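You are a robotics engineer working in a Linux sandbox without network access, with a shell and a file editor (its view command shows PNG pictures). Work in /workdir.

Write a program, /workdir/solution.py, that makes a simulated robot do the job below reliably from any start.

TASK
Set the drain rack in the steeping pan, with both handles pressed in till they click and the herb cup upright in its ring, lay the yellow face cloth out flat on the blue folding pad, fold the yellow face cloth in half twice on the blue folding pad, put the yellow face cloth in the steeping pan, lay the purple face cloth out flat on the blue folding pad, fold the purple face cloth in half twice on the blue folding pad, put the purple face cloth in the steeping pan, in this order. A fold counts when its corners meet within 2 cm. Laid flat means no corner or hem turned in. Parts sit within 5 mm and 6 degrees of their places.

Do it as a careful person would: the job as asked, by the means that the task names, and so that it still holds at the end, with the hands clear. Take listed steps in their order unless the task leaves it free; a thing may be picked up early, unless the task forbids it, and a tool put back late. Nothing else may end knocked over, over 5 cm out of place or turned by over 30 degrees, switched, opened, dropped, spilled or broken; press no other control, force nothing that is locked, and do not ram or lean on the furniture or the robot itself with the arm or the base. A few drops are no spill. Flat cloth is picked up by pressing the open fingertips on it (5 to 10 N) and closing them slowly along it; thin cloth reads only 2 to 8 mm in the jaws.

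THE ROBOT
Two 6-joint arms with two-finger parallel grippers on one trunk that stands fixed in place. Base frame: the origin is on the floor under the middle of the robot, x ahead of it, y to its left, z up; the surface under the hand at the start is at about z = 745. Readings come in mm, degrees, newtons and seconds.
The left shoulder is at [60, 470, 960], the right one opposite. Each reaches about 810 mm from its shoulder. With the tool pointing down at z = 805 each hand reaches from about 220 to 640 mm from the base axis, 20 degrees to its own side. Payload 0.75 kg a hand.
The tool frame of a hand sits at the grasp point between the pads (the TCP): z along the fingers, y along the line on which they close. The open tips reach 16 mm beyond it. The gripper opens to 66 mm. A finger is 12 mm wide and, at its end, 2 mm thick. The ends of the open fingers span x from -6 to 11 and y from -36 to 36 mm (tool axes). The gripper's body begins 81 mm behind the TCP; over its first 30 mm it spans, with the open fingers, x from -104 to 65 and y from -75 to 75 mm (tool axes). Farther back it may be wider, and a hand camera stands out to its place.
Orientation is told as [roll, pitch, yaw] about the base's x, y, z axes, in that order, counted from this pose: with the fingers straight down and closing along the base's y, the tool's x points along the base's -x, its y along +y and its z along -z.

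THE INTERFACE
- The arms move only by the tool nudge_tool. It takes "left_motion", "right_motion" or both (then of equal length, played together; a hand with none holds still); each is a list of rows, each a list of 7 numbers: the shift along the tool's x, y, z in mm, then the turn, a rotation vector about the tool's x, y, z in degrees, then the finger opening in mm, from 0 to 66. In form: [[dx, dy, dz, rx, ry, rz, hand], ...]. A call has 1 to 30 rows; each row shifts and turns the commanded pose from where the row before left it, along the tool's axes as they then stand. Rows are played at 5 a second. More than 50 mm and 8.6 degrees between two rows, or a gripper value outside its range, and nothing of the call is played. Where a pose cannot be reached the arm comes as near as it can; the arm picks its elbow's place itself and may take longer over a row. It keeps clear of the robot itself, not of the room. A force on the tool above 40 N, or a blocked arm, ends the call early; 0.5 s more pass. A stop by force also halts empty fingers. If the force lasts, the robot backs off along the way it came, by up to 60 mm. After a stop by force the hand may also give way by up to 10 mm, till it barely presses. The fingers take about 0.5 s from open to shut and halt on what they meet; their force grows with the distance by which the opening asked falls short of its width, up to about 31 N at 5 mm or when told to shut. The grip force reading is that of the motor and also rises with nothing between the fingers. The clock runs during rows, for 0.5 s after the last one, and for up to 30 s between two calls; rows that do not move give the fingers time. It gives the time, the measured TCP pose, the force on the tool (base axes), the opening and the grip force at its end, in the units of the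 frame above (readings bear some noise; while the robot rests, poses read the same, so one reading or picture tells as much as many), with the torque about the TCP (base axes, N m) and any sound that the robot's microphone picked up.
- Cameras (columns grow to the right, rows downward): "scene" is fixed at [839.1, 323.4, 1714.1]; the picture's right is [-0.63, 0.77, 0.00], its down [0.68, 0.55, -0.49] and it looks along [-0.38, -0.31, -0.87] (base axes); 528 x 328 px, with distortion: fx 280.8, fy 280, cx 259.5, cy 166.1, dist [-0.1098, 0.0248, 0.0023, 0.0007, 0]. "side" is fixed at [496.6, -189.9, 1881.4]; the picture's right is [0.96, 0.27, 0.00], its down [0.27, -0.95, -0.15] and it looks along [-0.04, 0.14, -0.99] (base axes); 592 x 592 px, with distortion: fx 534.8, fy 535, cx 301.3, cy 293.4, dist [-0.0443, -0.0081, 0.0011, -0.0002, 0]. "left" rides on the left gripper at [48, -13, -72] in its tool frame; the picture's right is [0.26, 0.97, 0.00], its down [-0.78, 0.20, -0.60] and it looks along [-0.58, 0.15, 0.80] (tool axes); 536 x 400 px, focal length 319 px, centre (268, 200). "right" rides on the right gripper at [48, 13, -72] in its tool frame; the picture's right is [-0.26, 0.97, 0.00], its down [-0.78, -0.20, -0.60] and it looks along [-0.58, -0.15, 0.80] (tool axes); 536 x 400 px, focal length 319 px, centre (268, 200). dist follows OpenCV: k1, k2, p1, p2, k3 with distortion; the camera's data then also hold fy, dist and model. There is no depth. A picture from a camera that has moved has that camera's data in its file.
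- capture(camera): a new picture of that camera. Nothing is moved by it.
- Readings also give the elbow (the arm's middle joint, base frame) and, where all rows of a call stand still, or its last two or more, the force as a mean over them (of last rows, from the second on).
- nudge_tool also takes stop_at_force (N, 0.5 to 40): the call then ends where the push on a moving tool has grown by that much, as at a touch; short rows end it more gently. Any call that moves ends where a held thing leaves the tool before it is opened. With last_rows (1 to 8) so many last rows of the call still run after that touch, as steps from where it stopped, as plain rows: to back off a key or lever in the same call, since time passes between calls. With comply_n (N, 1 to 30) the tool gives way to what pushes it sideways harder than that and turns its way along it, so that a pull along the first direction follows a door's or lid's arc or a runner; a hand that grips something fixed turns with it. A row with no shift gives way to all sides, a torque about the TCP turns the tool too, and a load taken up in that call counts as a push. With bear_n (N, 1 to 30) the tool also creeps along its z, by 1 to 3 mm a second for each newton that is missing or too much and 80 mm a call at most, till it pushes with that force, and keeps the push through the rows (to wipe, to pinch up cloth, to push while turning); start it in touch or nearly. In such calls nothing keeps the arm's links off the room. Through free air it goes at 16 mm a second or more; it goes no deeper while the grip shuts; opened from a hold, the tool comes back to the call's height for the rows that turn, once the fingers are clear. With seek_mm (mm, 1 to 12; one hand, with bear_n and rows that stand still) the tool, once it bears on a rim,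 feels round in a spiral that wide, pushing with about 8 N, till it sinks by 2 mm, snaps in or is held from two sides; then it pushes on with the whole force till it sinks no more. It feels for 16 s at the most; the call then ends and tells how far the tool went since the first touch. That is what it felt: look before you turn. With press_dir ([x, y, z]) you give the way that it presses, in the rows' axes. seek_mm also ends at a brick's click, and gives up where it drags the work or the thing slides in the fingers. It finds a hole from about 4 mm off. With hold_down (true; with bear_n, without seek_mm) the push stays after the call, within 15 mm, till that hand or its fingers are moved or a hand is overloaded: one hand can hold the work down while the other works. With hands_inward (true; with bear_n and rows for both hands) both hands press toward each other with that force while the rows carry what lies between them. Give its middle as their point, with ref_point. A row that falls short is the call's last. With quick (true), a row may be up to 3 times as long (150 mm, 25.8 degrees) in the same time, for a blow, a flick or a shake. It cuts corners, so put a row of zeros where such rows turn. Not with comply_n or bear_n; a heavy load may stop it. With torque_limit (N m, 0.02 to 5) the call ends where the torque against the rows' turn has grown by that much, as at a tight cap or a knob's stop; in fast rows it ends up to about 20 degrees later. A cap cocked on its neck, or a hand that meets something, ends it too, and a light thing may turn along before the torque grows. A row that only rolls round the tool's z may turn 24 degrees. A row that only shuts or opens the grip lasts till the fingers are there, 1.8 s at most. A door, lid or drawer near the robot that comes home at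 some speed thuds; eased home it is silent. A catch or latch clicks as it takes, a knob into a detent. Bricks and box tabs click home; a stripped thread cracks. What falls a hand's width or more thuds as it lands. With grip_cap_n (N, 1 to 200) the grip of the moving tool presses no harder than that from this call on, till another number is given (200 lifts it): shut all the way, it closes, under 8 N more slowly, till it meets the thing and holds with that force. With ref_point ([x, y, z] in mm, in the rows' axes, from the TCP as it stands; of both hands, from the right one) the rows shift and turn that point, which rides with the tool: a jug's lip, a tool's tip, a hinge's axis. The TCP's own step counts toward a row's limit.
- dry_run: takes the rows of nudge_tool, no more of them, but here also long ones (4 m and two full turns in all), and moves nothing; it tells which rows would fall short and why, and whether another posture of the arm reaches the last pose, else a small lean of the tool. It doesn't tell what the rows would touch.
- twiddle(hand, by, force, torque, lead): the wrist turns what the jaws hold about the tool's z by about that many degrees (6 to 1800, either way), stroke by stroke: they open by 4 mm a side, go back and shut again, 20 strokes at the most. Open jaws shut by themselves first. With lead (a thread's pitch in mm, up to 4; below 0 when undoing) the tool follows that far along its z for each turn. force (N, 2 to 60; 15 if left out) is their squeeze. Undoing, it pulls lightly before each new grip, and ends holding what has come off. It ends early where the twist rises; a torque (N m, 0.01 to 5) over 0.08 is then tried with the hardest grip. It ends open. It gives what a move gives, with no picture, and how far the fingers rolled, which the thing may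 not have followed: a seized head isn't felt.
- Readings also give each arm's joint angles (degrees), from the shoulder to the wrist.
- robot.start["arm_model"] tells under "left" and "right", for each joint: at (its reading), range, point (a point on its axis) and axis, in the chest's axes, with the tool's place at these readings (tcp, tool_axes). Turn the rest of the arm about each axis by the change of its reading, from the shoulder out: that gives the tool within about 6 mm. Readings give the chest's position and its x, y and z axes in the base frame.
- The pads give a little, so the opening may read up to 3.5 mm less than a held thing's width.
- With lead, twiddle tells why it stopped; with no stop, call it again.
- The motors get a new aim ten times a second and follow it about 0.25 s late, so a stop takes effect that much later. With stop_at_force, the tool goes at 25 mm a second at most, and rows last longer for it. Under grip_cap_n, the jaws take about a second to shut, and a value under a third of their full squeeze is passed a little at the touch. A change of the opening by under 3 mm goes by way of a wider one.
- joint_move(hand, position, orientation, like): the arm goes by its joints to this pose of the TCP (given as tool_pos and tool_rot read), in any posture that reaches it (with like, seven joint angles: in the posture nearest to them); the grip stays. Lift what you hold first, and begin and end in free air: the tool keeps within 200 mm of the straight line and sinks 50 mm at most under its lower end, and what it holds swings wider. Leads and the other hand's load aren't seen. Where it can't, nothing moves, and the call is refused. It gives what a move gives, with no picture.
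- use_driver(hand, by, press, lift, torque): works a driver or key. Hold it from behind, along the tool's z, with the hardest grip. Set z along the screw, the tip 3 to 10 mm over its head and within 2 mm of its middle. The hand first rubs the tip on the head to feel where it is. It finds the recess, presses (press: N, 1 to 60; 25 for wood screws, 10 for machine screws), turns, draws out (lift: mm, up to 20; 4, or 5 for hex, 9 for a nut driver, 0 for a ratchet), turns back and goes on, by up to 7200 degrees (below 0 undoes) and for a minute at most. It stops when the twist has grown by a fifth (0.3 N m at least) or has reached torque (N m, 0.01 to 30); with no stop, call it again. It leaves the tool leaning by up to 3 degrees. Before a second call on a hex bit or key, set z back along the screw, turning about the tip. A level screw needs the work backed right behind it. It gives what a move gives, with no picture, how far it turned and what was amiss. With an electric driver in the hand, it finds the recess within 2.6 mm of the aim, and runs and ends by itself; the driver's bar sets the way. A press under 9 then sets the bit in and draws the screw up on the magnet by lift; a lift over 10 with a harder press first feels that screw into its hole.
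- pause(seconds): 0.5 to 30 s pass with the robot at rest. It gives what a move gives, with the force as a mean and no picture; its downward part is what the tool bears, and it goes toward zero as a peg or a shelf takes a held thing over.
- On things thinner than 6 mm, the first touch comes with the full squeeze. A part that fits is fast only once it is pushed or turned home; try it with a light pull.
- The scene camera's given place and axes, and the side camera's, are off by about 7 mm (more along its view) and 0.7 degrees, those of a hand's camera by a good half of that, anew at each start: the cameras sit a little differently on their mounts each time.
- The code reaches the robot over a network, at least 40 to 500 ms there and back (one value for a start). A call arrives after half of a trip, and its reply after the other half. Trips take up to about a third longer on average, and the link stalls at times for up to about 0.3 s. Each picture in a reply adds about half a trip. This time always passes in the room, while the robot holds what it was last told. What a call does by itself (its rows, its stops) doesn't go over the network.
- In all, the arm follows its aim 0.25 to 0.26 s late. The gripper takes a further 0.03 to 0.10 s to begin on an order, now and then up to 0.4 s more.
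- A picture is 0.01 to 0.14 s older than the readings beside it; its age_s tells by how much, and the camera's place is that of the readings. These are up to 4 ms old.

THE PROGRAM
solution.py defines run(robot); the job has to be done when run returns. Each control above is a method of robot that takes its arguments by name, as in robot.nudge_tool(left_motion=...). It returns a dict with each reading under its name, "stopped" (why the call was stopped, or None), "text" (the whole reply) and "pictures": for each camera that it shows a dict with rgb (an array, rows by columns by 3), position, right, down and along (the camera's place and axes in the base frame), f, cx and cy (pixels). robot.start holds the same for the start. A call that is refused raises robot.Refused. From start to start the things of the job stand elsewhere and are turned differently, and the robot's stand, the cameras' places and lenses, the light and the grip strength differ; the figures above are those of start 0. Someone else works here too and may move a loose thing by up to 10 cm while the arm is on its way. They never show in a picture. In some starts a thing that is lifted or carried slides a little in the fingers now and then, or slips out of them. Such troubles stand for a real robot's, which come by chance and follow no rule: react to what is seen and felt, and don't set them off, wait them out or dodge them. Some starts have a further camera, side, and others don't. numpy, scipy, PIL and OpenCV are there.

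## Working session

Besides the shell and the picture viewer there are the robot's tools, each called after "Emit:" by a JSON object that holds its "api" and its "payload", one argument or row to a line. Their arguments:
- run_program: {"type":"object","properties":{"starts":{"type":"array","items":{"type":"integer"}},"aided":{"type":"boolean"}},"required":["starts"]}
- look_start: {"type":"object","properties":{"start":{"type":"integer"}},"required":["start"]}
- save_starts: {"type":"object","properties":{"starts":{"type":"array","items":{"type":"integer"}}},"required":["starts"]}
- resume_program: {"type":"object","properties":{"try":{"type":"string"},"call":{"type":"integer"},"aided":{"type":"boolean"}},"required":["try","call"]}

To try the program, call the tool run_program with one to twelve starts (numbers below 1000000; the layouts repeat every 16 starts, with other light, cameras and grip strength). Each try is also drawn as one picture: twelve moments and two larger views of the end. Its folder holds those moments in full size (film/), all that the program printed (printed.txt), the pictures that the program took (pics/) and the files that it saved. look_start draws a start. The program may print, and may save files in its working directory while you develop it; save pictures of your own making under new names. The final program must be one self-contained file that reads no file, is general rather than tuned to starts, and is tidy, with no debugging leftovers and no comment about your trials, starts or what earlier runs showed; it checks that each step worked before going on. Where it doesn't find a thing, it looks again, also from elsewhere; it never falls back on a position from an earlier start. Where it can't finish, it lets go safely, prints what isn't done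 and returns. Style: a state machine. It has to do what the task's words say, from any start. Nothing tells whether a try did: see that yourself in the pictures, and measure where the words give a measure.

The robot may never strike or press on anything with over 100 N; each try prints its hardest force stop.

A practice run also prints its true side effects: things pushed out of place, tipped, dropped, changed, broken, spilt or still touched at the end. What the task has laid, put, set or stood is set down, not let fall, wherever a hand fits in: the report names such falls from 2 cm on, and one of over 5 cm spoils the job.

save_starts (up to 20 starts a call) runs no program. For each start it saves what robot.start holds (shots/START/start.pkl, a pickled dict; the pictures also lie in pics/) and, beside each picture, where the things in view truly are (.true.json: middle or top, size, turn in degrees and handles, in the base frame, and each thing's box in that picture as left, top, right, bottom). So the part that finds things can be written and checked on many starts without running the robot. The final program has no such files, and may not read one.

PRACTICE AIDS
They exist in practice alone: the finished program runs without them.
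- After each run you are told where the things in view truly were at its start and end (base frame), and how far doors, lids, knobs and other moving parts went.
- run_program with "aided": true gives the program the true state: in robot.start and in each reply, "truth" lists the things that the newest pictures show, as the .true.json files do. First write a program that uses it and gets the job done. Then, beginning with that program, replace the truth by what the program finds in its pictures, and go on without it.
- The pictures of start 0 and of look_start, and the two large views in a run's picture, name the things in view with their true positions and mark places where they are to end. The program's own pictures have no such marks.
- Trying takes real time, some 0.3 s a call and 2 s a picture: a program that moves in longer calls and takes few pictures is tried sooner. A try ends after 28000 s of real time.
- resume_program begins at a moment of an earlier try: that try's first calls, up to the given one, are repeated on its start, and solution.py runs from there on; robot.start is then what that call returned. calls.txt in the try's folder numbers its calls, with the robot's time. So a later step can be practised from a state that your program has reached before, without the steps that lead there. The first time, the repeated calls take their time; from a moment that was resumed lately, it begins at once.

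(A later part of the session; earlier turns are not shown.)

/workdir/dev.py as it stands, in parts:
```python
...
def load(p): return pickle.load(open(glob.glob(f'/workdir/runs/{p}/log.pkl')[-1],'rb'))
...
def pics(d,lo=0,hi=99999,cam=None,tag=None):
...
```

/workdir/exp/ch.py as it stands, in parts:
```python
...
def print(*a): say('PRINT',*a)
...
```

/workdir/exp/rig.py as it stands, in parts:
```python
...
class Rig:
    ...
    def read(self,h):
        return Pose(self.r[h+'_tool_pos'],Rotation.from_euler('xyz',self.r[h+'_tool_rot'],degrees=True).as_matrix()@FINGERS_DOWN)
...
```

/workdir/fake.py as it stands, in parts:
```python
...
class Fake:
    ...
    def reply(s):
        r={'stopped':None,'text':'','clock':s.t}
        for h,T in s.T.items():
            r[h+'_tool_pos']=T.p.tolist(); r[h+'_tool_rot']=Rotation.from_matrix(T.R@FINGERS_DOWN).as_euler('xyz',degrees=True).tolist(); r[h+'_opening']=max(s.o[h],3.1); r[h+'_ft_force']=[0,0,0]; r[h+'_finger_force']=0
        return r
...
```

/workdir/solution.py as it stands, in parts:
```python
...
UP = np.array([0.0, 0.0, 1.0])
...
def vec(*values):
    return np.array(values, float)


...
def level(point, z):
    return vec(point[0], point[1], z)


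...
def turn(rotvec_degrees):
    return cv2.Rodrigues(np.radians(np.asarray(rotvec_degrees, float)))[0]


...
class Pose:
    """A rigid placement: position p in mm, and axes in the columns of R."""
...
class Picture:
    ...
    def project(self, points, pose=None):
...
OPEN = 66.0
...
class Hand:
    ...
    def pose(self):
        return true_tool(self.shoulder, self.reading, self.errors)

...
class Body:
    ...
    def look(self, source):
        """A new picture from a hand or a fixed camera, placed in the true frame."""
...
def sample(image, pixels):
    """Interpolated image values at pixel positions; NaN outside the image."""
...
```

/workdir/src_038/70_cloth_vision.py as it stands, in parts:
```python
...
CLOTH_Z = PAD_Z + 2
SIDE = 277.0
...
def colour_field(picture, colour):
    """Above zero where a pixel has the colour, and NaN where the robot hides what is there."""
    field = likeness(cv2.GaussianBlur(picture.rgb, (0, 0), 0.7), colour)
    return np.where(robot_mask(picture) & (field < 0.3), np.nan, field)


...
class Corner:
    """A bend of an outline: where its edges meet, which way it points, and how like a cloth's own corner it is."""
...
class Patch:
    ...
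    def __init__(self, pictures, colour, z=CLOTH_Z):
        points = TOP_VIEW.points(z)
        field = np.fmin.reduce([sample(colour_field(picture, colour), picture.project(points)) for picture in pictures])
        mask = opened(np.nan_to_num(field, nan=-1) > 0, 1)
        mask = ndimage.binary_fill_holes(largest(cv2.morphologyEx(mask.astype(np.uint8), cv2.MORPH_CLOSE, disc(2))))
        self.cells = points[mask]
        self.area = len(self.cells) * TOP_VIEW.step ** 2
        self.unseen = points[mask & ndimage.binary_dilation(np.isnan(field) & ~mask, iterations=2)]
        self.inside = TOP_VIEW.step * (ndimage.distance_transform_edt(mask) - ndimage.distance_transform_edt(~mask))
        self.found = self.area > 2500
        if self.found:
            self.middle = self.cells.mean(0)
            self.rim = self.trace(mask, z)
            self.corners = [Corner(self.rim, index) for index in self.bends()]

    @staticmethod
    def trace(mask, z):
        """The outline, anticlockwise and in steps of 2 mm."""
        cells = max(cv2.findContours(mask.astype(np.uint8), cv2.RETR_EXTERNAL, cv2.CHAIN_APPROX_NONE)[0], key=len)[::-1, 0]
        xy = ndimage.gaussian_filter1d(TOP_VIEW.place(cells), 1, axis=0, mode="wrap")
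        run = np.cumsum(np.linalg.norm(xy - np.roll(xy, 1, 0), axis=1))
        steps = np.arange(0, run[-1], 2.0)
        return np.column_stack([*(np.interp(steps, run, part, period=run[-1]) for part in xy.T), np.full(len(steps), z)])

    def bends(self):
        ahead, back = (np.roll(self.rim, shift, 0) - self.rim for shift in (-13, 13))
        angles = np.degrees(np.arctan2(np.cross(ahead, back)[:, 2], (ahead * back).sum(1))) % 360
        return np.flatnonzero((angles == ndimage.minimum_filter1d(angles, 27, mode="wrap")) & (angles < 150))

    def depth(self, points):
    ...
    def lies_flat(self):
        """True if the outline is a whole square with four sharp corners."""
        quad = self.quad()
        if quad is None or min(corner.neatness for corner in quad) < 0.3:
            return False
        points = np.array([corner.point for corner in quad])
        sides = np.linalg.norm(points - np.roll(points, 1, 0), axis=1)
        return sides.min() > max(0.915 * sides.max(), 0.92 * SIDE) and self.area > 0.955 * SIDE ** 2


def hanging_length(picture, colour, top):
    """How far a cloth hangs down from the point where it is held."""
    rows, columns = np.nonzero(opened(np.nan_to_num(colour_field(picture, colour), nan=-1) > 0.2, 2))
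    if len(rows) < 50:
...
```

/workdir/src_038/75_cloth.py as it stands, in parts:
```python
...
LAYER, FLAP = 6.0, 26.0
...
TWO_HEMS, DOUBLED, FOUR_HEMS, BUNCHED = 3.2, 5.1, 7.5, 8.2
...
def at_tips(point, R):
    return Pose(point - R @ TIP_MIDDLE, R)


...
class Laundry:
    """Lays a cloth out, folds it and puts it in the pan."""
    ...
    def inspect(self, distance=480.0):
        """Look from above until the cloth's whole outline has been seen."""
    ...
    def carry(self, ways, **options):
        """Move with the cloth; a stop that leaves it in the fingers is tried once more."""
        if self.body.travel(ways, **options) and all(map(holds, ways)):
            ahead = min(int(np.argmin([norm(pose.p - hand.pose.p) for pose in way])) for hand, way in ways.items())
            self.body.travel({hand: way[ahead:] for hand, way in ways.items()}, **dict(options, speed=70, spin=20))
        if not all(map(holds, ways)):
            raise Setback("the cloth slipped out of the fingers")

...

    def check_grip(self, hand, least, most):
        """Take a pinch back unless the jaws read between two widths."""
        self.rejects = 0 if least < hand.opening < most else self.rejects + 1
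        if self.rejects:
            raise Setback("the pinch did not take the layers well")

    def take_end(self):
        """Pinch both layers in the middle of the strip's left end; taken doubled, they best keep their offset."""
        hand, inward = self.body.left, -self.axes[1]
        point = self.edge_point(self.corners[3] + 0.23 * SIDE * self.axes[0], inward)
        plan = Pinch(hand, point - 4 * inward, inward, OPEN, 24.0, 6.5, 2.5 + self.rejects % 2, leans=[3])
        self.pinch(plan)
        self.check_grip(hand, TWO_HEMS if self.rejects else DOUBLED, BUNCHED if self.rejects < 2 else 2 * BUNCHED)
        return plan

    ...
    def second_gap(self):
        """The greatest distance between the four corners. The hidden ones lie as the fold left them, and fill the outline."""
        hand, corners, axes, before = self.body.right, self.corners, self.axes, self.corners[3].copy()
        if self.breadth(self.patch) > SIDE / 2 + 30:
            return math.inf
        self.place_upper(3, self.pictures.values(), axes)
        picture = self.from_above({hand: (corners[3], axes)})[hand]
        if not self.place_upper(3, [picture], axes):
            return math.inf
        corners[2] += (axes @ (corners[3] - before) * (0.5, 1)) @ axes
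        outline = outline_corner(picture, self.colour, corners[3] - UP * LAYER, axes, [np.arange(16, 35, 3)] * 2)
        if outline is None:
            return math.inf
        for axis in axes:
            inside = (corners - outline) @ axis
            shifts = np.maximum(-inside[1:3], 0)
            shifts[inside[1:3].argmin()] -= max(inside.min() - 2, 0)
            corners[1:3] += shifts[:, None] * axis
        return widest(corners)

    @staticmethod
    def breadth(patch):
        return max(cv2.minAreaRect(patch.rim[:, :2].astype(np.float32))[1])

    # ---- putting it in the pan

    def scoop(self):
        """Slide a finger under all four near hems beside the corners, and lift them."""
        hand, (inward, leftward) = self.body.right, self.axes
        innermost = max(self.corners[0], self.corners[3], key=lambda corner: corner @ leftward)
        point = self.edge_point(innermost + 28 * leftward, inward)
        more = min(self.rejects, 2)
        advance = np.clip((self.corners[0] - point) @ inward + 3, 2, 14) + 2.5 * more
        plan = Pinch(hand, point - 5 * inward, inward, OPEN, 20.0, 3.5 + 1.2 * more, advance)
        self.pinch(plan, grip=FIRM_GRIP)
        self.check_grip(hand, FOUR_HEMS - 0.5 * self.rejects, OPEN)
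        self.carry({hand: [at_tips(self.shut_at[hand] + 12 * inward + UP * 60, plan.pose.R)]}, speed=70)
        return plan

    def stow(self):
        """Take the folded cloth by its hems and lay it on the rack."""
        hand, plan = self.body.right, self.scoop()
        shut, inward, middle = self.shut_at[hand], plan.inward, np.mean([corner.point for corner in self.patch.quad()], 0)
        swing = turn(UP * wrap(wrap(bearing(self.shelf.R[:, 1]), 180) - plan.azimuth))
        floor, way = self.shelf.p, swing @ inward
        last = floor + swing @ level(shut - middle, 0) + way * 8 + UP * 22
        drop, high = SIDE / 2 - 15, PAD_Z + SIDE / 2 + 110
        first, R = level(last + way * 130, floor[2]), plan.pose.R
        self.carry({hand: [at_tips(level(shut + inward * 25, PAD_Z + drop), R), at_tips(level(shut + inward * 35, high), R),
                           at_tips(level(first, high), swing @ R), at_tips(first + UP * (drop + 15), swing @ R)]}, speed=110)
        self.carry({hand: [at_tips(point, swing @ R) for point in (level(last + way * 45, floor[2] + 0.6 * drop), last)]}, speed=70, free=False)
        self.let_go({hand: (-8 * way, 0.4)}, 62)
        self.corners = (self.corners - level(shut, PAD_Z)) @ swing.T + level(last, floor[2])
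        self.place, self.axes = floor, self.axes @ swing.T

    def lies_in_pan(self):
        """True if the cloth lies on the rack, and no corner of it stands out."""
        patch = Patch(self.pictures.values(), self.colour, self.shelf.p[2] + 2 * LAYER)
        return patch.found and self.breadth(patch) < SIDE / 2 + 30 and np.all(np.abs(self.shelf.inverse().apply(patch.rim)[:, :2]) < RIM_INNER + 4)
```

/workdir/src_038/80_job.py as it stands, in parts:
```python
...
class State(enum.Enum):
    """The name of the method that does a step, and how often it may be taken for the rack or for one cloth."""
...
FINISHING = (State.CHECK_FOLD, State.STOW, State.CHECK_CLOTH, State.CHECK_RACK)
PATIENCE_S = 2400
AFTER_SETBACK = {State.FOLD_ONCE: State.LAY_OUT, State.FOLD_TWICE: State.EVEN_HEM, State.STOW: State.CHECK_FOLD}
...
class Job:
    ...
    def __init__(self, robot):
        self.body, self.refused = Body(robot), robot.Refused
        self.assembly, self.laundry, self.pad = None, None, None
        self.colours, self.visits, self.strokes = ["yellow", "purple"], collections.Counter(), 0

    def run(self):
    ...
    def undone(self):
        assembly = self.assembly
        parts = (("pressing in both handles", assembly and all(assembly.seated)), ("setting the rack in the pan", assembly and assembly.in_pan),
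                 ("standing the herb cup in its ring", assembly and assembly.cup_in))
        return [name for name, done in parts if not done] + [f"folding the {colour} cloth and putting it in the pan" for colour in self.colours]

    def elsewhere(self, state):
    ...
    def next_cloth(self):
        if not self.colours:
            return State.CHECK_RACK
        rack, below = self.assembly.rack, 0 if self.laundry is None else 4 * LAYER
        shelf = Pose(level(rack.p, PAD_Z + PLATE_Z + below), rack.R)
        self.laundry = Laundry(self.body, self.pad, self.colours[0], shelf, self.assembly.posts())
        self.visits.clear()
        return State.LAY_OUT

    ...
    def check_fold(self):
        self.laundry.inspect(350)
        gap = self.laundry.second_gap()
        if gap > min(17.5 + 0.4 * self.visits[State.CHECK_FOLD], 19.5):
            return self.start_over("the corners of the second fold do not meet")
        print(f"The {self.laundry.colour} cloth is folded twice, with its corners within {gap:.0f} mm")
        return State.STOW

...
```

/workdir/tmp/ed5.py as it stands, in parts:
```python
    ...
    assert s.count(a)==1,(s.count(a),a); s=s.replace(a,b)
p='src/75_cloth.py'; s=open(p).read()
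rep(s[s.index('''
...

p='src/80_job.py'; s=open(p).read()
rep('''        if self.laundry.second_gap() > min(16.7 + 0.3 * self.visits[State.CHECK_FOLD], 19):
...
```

View /workdir/tmp/a156.png

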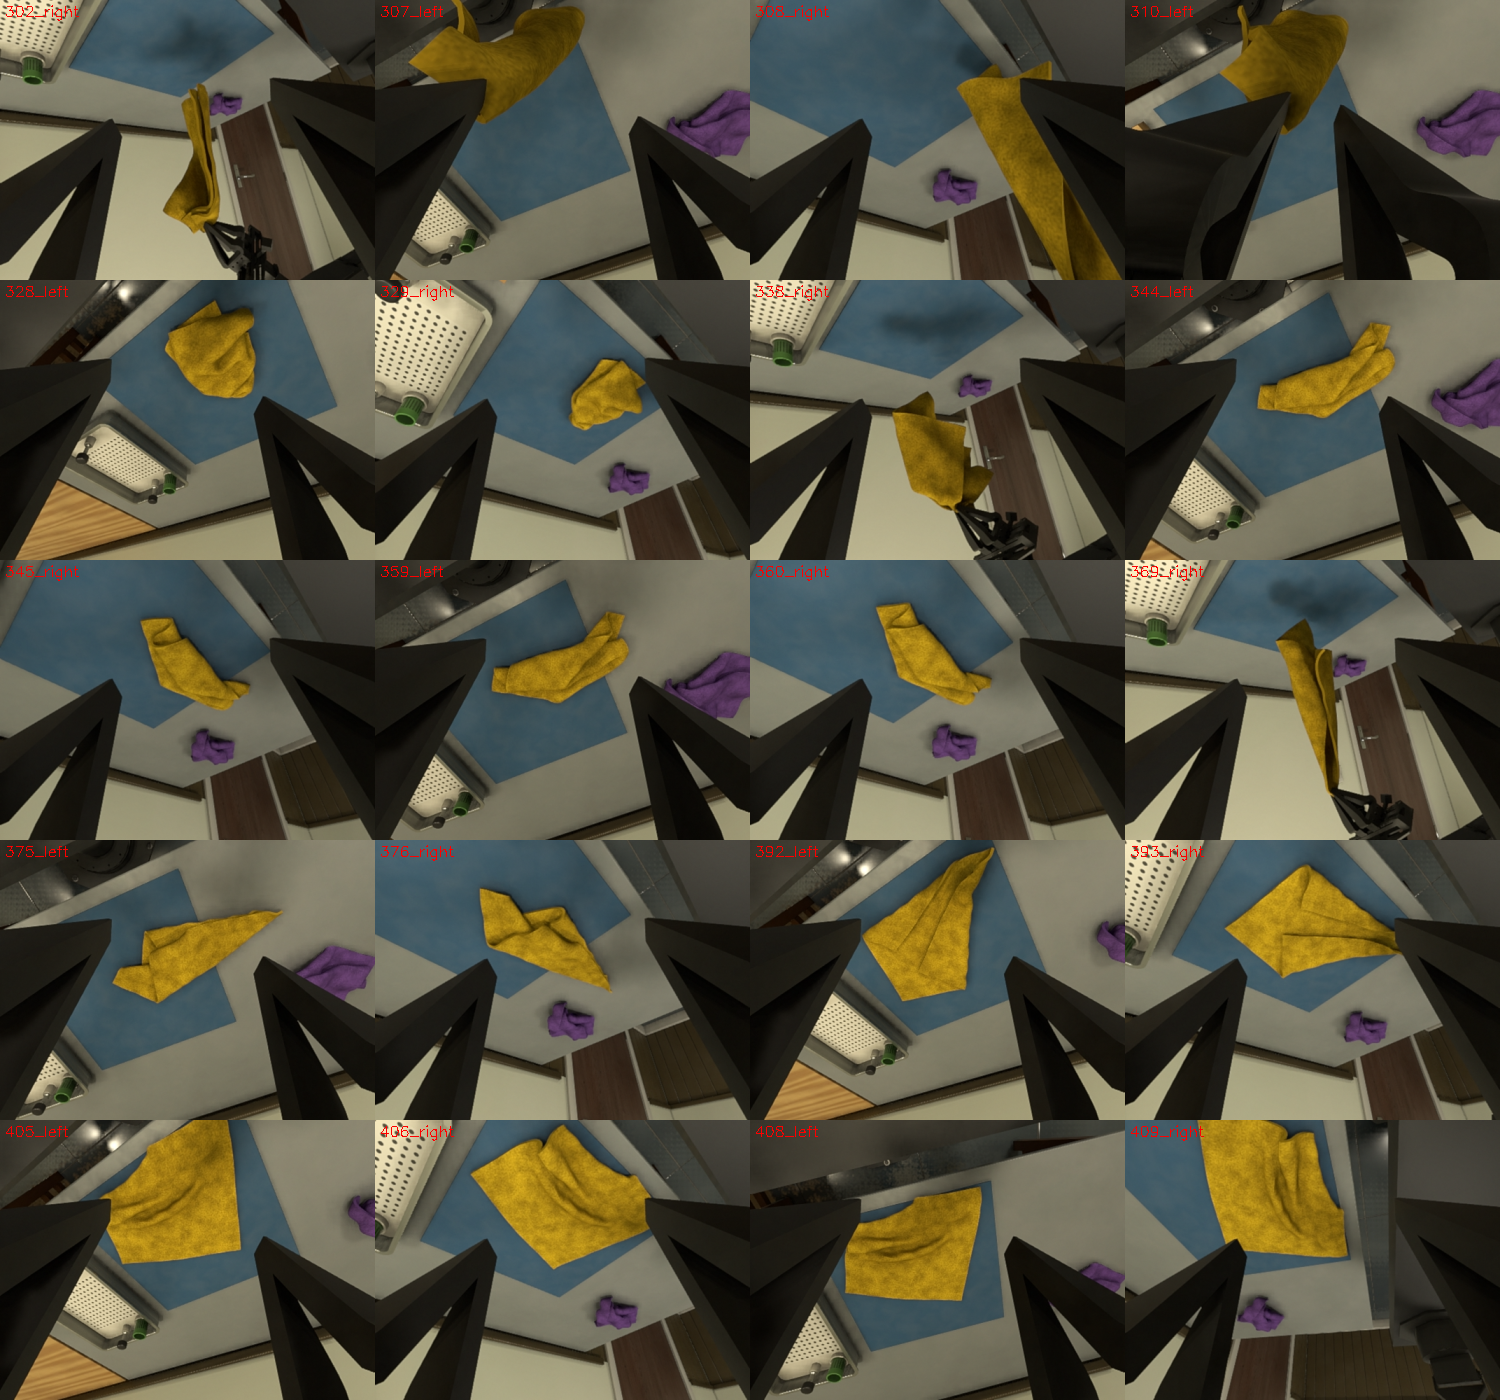

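```bash
cd /workdir && cat > tmp/ed6.py <<'E'
def ed(f,*pairs):
    s=open('src/'+f).read()
    for a,b in pairs:
        assert s.count(a)==1,(f,a,s.count(a)); s=s.replace(a,b)
    open('src/'+f,'w').write(s)
ed('70_cloth_vision.py',
('''            self.corners = [Corner(self.rim, index) for index in self.bends()]
''','''            self.corners = [Corner(self.rim, index) for index in self.bends()]
            self.box = vec(*cv2.minAreaRect(self.rim[:, :2].astype(np.float32))[1])
'''),
('''        return sides.min() > max(0.915 * sides.max(), 0.92 * SIDE) and self.area > 0.955 * SIDE ** 2
''','''        return sides.min() > max(0.915 * sides.max(), 0.92 * SIDE) and self.area > 0.955 * SIDE ** 2

    def lies_folded(self):
        """True if the outline is a small square with no flap standing out."""
        return self.found and self.box.max() < SIDE / 2 + 30 and self.area > 0.78 * self.box.prod()
'''))
ed('75_cloth.py',
('''    def check_grip(self, hand, least, most):
        """Take a pinch back unless the jaws read between two widths."""
        self.rejects = 0 if least < hand.opening < most else self.rejects + 1
''','''    def check_grip(self, good):
        """Take a poor pinch back, and count how many have come in a row."""
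        self.rejects = 0 if good else self.rejects + 1
'''),
('''        self.check_grip(hand, TWO_HEMS if self.rejects else DOUBLED, BUNCHED if self.rejects < 2 else 2 * BUNCHED)
''','''        self.check_grip((TWO_HEMS if self.rejects else DOUBLED) < hand.opening < (BUNCHED if self.rejects < 2 else 2 * BUNCHED))
'''),
('''        if self.breadth(self.patch) > SIDE / 2 + 30:
''','''        if self.patch.box.max() > SIDE / 2 + 30:
'''),
('''    @staticmethod
    def breadth(patch):
        return max(cv2.minAreaRect(patch.rim[:, :2].astype(np.float32))[1])

    # ---- putting it in the pan

''','''    # ---- putting it in the pan

    def lowest_stayed(self):
        """True if cloth still shows where the lowest corner lay."""
        picture, steps = self.body.look(self.body.right), itertools.product(range(8, 21, 4), range(20, 53, 8))
        spots = [level(self.corners[0] + step @ self.axes, CLOTH_Z + 3) for step in steps]
        return np.nansum(np.sign(sample(colour_field(picture, self.colour), picture.project(spots)))) > 0

'''),
('''        self.check_grip(hand, FOUR_HEMS - 0.5 * self.rejects, OPEN)
        self.carry({hand: [at_tips(self.shut_at[hand] + 12 * inward + UP * 60, plan.pose.R)]}, speed=70)
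''','''        self.carry({hand: [at_tips(self.shut_at[hand] + 12 * inward + UP * 60, plan.pose.R)]}, speed=70)
        good = hand.opening > FOUR_HEMS - 0.5 * self.rejects and not self.lowest_stayed()
        if not good:
            self.carry({hand: [at_tips(self.shut_at[hand] + UP * 16, plan.pose.R)]}, speed=70, free=False)
        self.check_grip(good)
'''),
('''        return patch.found and self.breadth(patch) < SIDE / 2 + 30 and np.all(''','''        return patch.lies_folded() and np.all('''))
ed('80_job.py',
('PATIENCE_S = 2400','PATIENCE_S = 2600'),
('min(17.5 + 0.4 * self.visits[State.CHECK_FOLD], 19.5)','min(15.6 + 0.8 * self.visits[State.CHECK_FOLD], 19.5)'),
('''        self.assembly, self.laundry, self.pad = None, None, None
''','''        self.assembly, self.laundry, self.beneath, self.pad = None, None, None, None
'''),
('''        self.colours, self.visits, self.strokes = ["yellow", "purple"], collections.Counter(), 0
''','''        self.colours, self.disturbed, self.visits, self.strokes = ["yellow", "purple"], [], collections.Counter(), 0
'''),
('''        return [name for name, done in parts if not done] + [f"folding the {colour} cloth and putting it in the pan" for colour in self.colours]
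''','''        cloths = [f"putting the {colour} cloth folded in the pan" for colour in self.disturbed + self.colours]
        return [name for name, done in parts if not done] + cloths
'''),
('''        rack, below = self.assembly.rack, 0 if self.laundry is None else 4 * LAYER
''','''        self.beneath = self.laundry
        rack, below = self.assembly.rack, 0 if self.beneath is None else 4 * LAYER
'''),
('''    def stow(self):
        self.laundry.stow()
''','''    def stow(self):
        """A cloth that was taken out of the pan again may have disturbed the one beneath."""
        if self.beneath is not None and self.visits[State.CHECK_CLOTH] and not self.disturbed:
            self.disturbed = [self.beneath.colour]
            self.beneath.inspect(400)
            if self.beneath.lies_in_pan():
                self.disturbed = []
        self.laundry.stow()
'''))
E
./py tmp/ed6.py && cat src/[1-8]*.py > solution.py && ./py -m py_compile solution.py && ./py tmp/und.py; grep -n "breadth" solution.py
cat > tmp/g7.py <<'E'
from dev import *
exec(open('solution.py').read())
class B: pass
for d,colour,p,c,ax,e in pickle.load(open('tmp/lifted.pkl','rb')):
    W=Laundry.__new__(Laundry); W.body=B(); W.body.right=None; W.body.look=lambda h:p; W.corners,W.axes,W.colour=c,ax,colour
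    print(d[-3:]+colour[0],int(W.lowest_stayed()),end='; ')
print()
for f in sorted(glob.glob('runs/03[67]_*/rec.pkl')):
    for r in pickle.load(open(f,'rb')):
        for l in r.get('looks',[]):
            if l['state']=='CHECK_CLOTH':
                P=[q for n in l['n'] for q in pics(f.split('/')[1],n,n)]
                W=Laundry.__new__(Laundry); W.pictures=dict(enumerate(P)); W.colour=r['colour']; W.shelf=Pose(r['shelf'],turn(UP*90))
                print(f[14:17]+r['colour'][0],int(W.lies_in_pan()),end='; ')
E
timeout 100 ./py tmp/g7.py; echo; for j in 6.0 9.0; do sed "s/max(s.o\[h\],3.1)/max(s.o[h],$j)/" /tmp/fake_orig.py > fake.py; timeout 100 ./py tmp/f3.py 2>&1 | cut -c1-150 | tail -8; done; cp /tmp/fake_orig.py fake.py
```

```text
unused globals ['run']
self attrs never set set()
attrs never read set()
defs never used {'lay_out', 'check_fold', 'check_cloth', 'check_rack', '__matmul__'}
135y 0; 135p 0; 136y 0; 138y 0; 139y 0; 139p 0; 140y 0; 140p 0; 141y 0; 141p 0; 143y 0; 144y 0; 146y 0; 148y 0; 149y 0; 150y 0; 150p 1; 151y 0; 151p 0; 152y 0; 152p 0; 153y 0; 153p 0; 155y 0; 
135y 1; 135p 1; 136y 1; 138y 1; 139y 1; 140y 1; 140p 1; 141y 1; 141p 1; 143y 1; 144y 1; 146y 1; 148y 1; 149y 1; 150y 1; 150p 0; 151y 1; 151p 1; 152y 1; 153y 1; 153p 1; 155y 1; 
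(445, -95) even 1 0 9s {'gap': (3, 2), 'margin': (20, 6), 'clear': (13, 6)} None
(445, -95) fold2 1 0 45s {'gap': (29, 1), 'margin': (4, 10), 'clear': (-7, 7)} None
(445, -95) gap2 1 0 3s {'gap': (69, 2), 'margin': (37, 1), 'clear': (99, 1)} 39.0
SETBACK the pinch did not take the layers well
(445, -95) stow 1 0 18s {'gap': (69, 1), 'margin': (6, 6), 'clear': (1, 6)} None
SETBACK the pinch did not take the layers well
(445, -95) stow 1 0 18s {'gap': (117, 1), 'margin': (5, 6), 'clear': (-2, 7)} None
(445, -95) pan 3 0 0s {'gap': (302, 1), 'margin': (12, 1), 'clear': (27, 1)} 1.0
(445, -95) gaps 1 0 4s {'gap': (78, 1), 'margin': (20, 1), 'clear': (77, 2)} [[16.0, -13.0], [16.0, -7.0]]
(445, -95) even 1 0 9s {'gap': (3, 2), 'margin': (20, 6), 'clear': (13, 6)} None
SETBACK the pinch did not take the layers well
(445, -95) fold2 1 0 16s {'gap': (29, 1), 'margin': (5, 6), 'clear': (-7, 7)} None
(445, -95) gap2 1 0 3s {'gap': (-66, 2), 'margin': (-3, 2), 'clear': (34, 1)} inf
(445, -95) stow 1 0 35s {'gap': (-51, 1), 'margin': (-3, 13), 'clear': (-6, 7)} None
(445, -95) stow 1 0 35s {'gap': (88, 2), 'margin': (-3, 12), 'clear': (-2, 6)} None
(445, -95) pan 3 0 0s {'gap': (612, 1), 'margin': (15, 1), 'clear': (51, 1)} 1.0
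```

```bash
cd /workdir && cp -r src src_039 && cp solution.py solution_039.py
```

```text
(no output)
```

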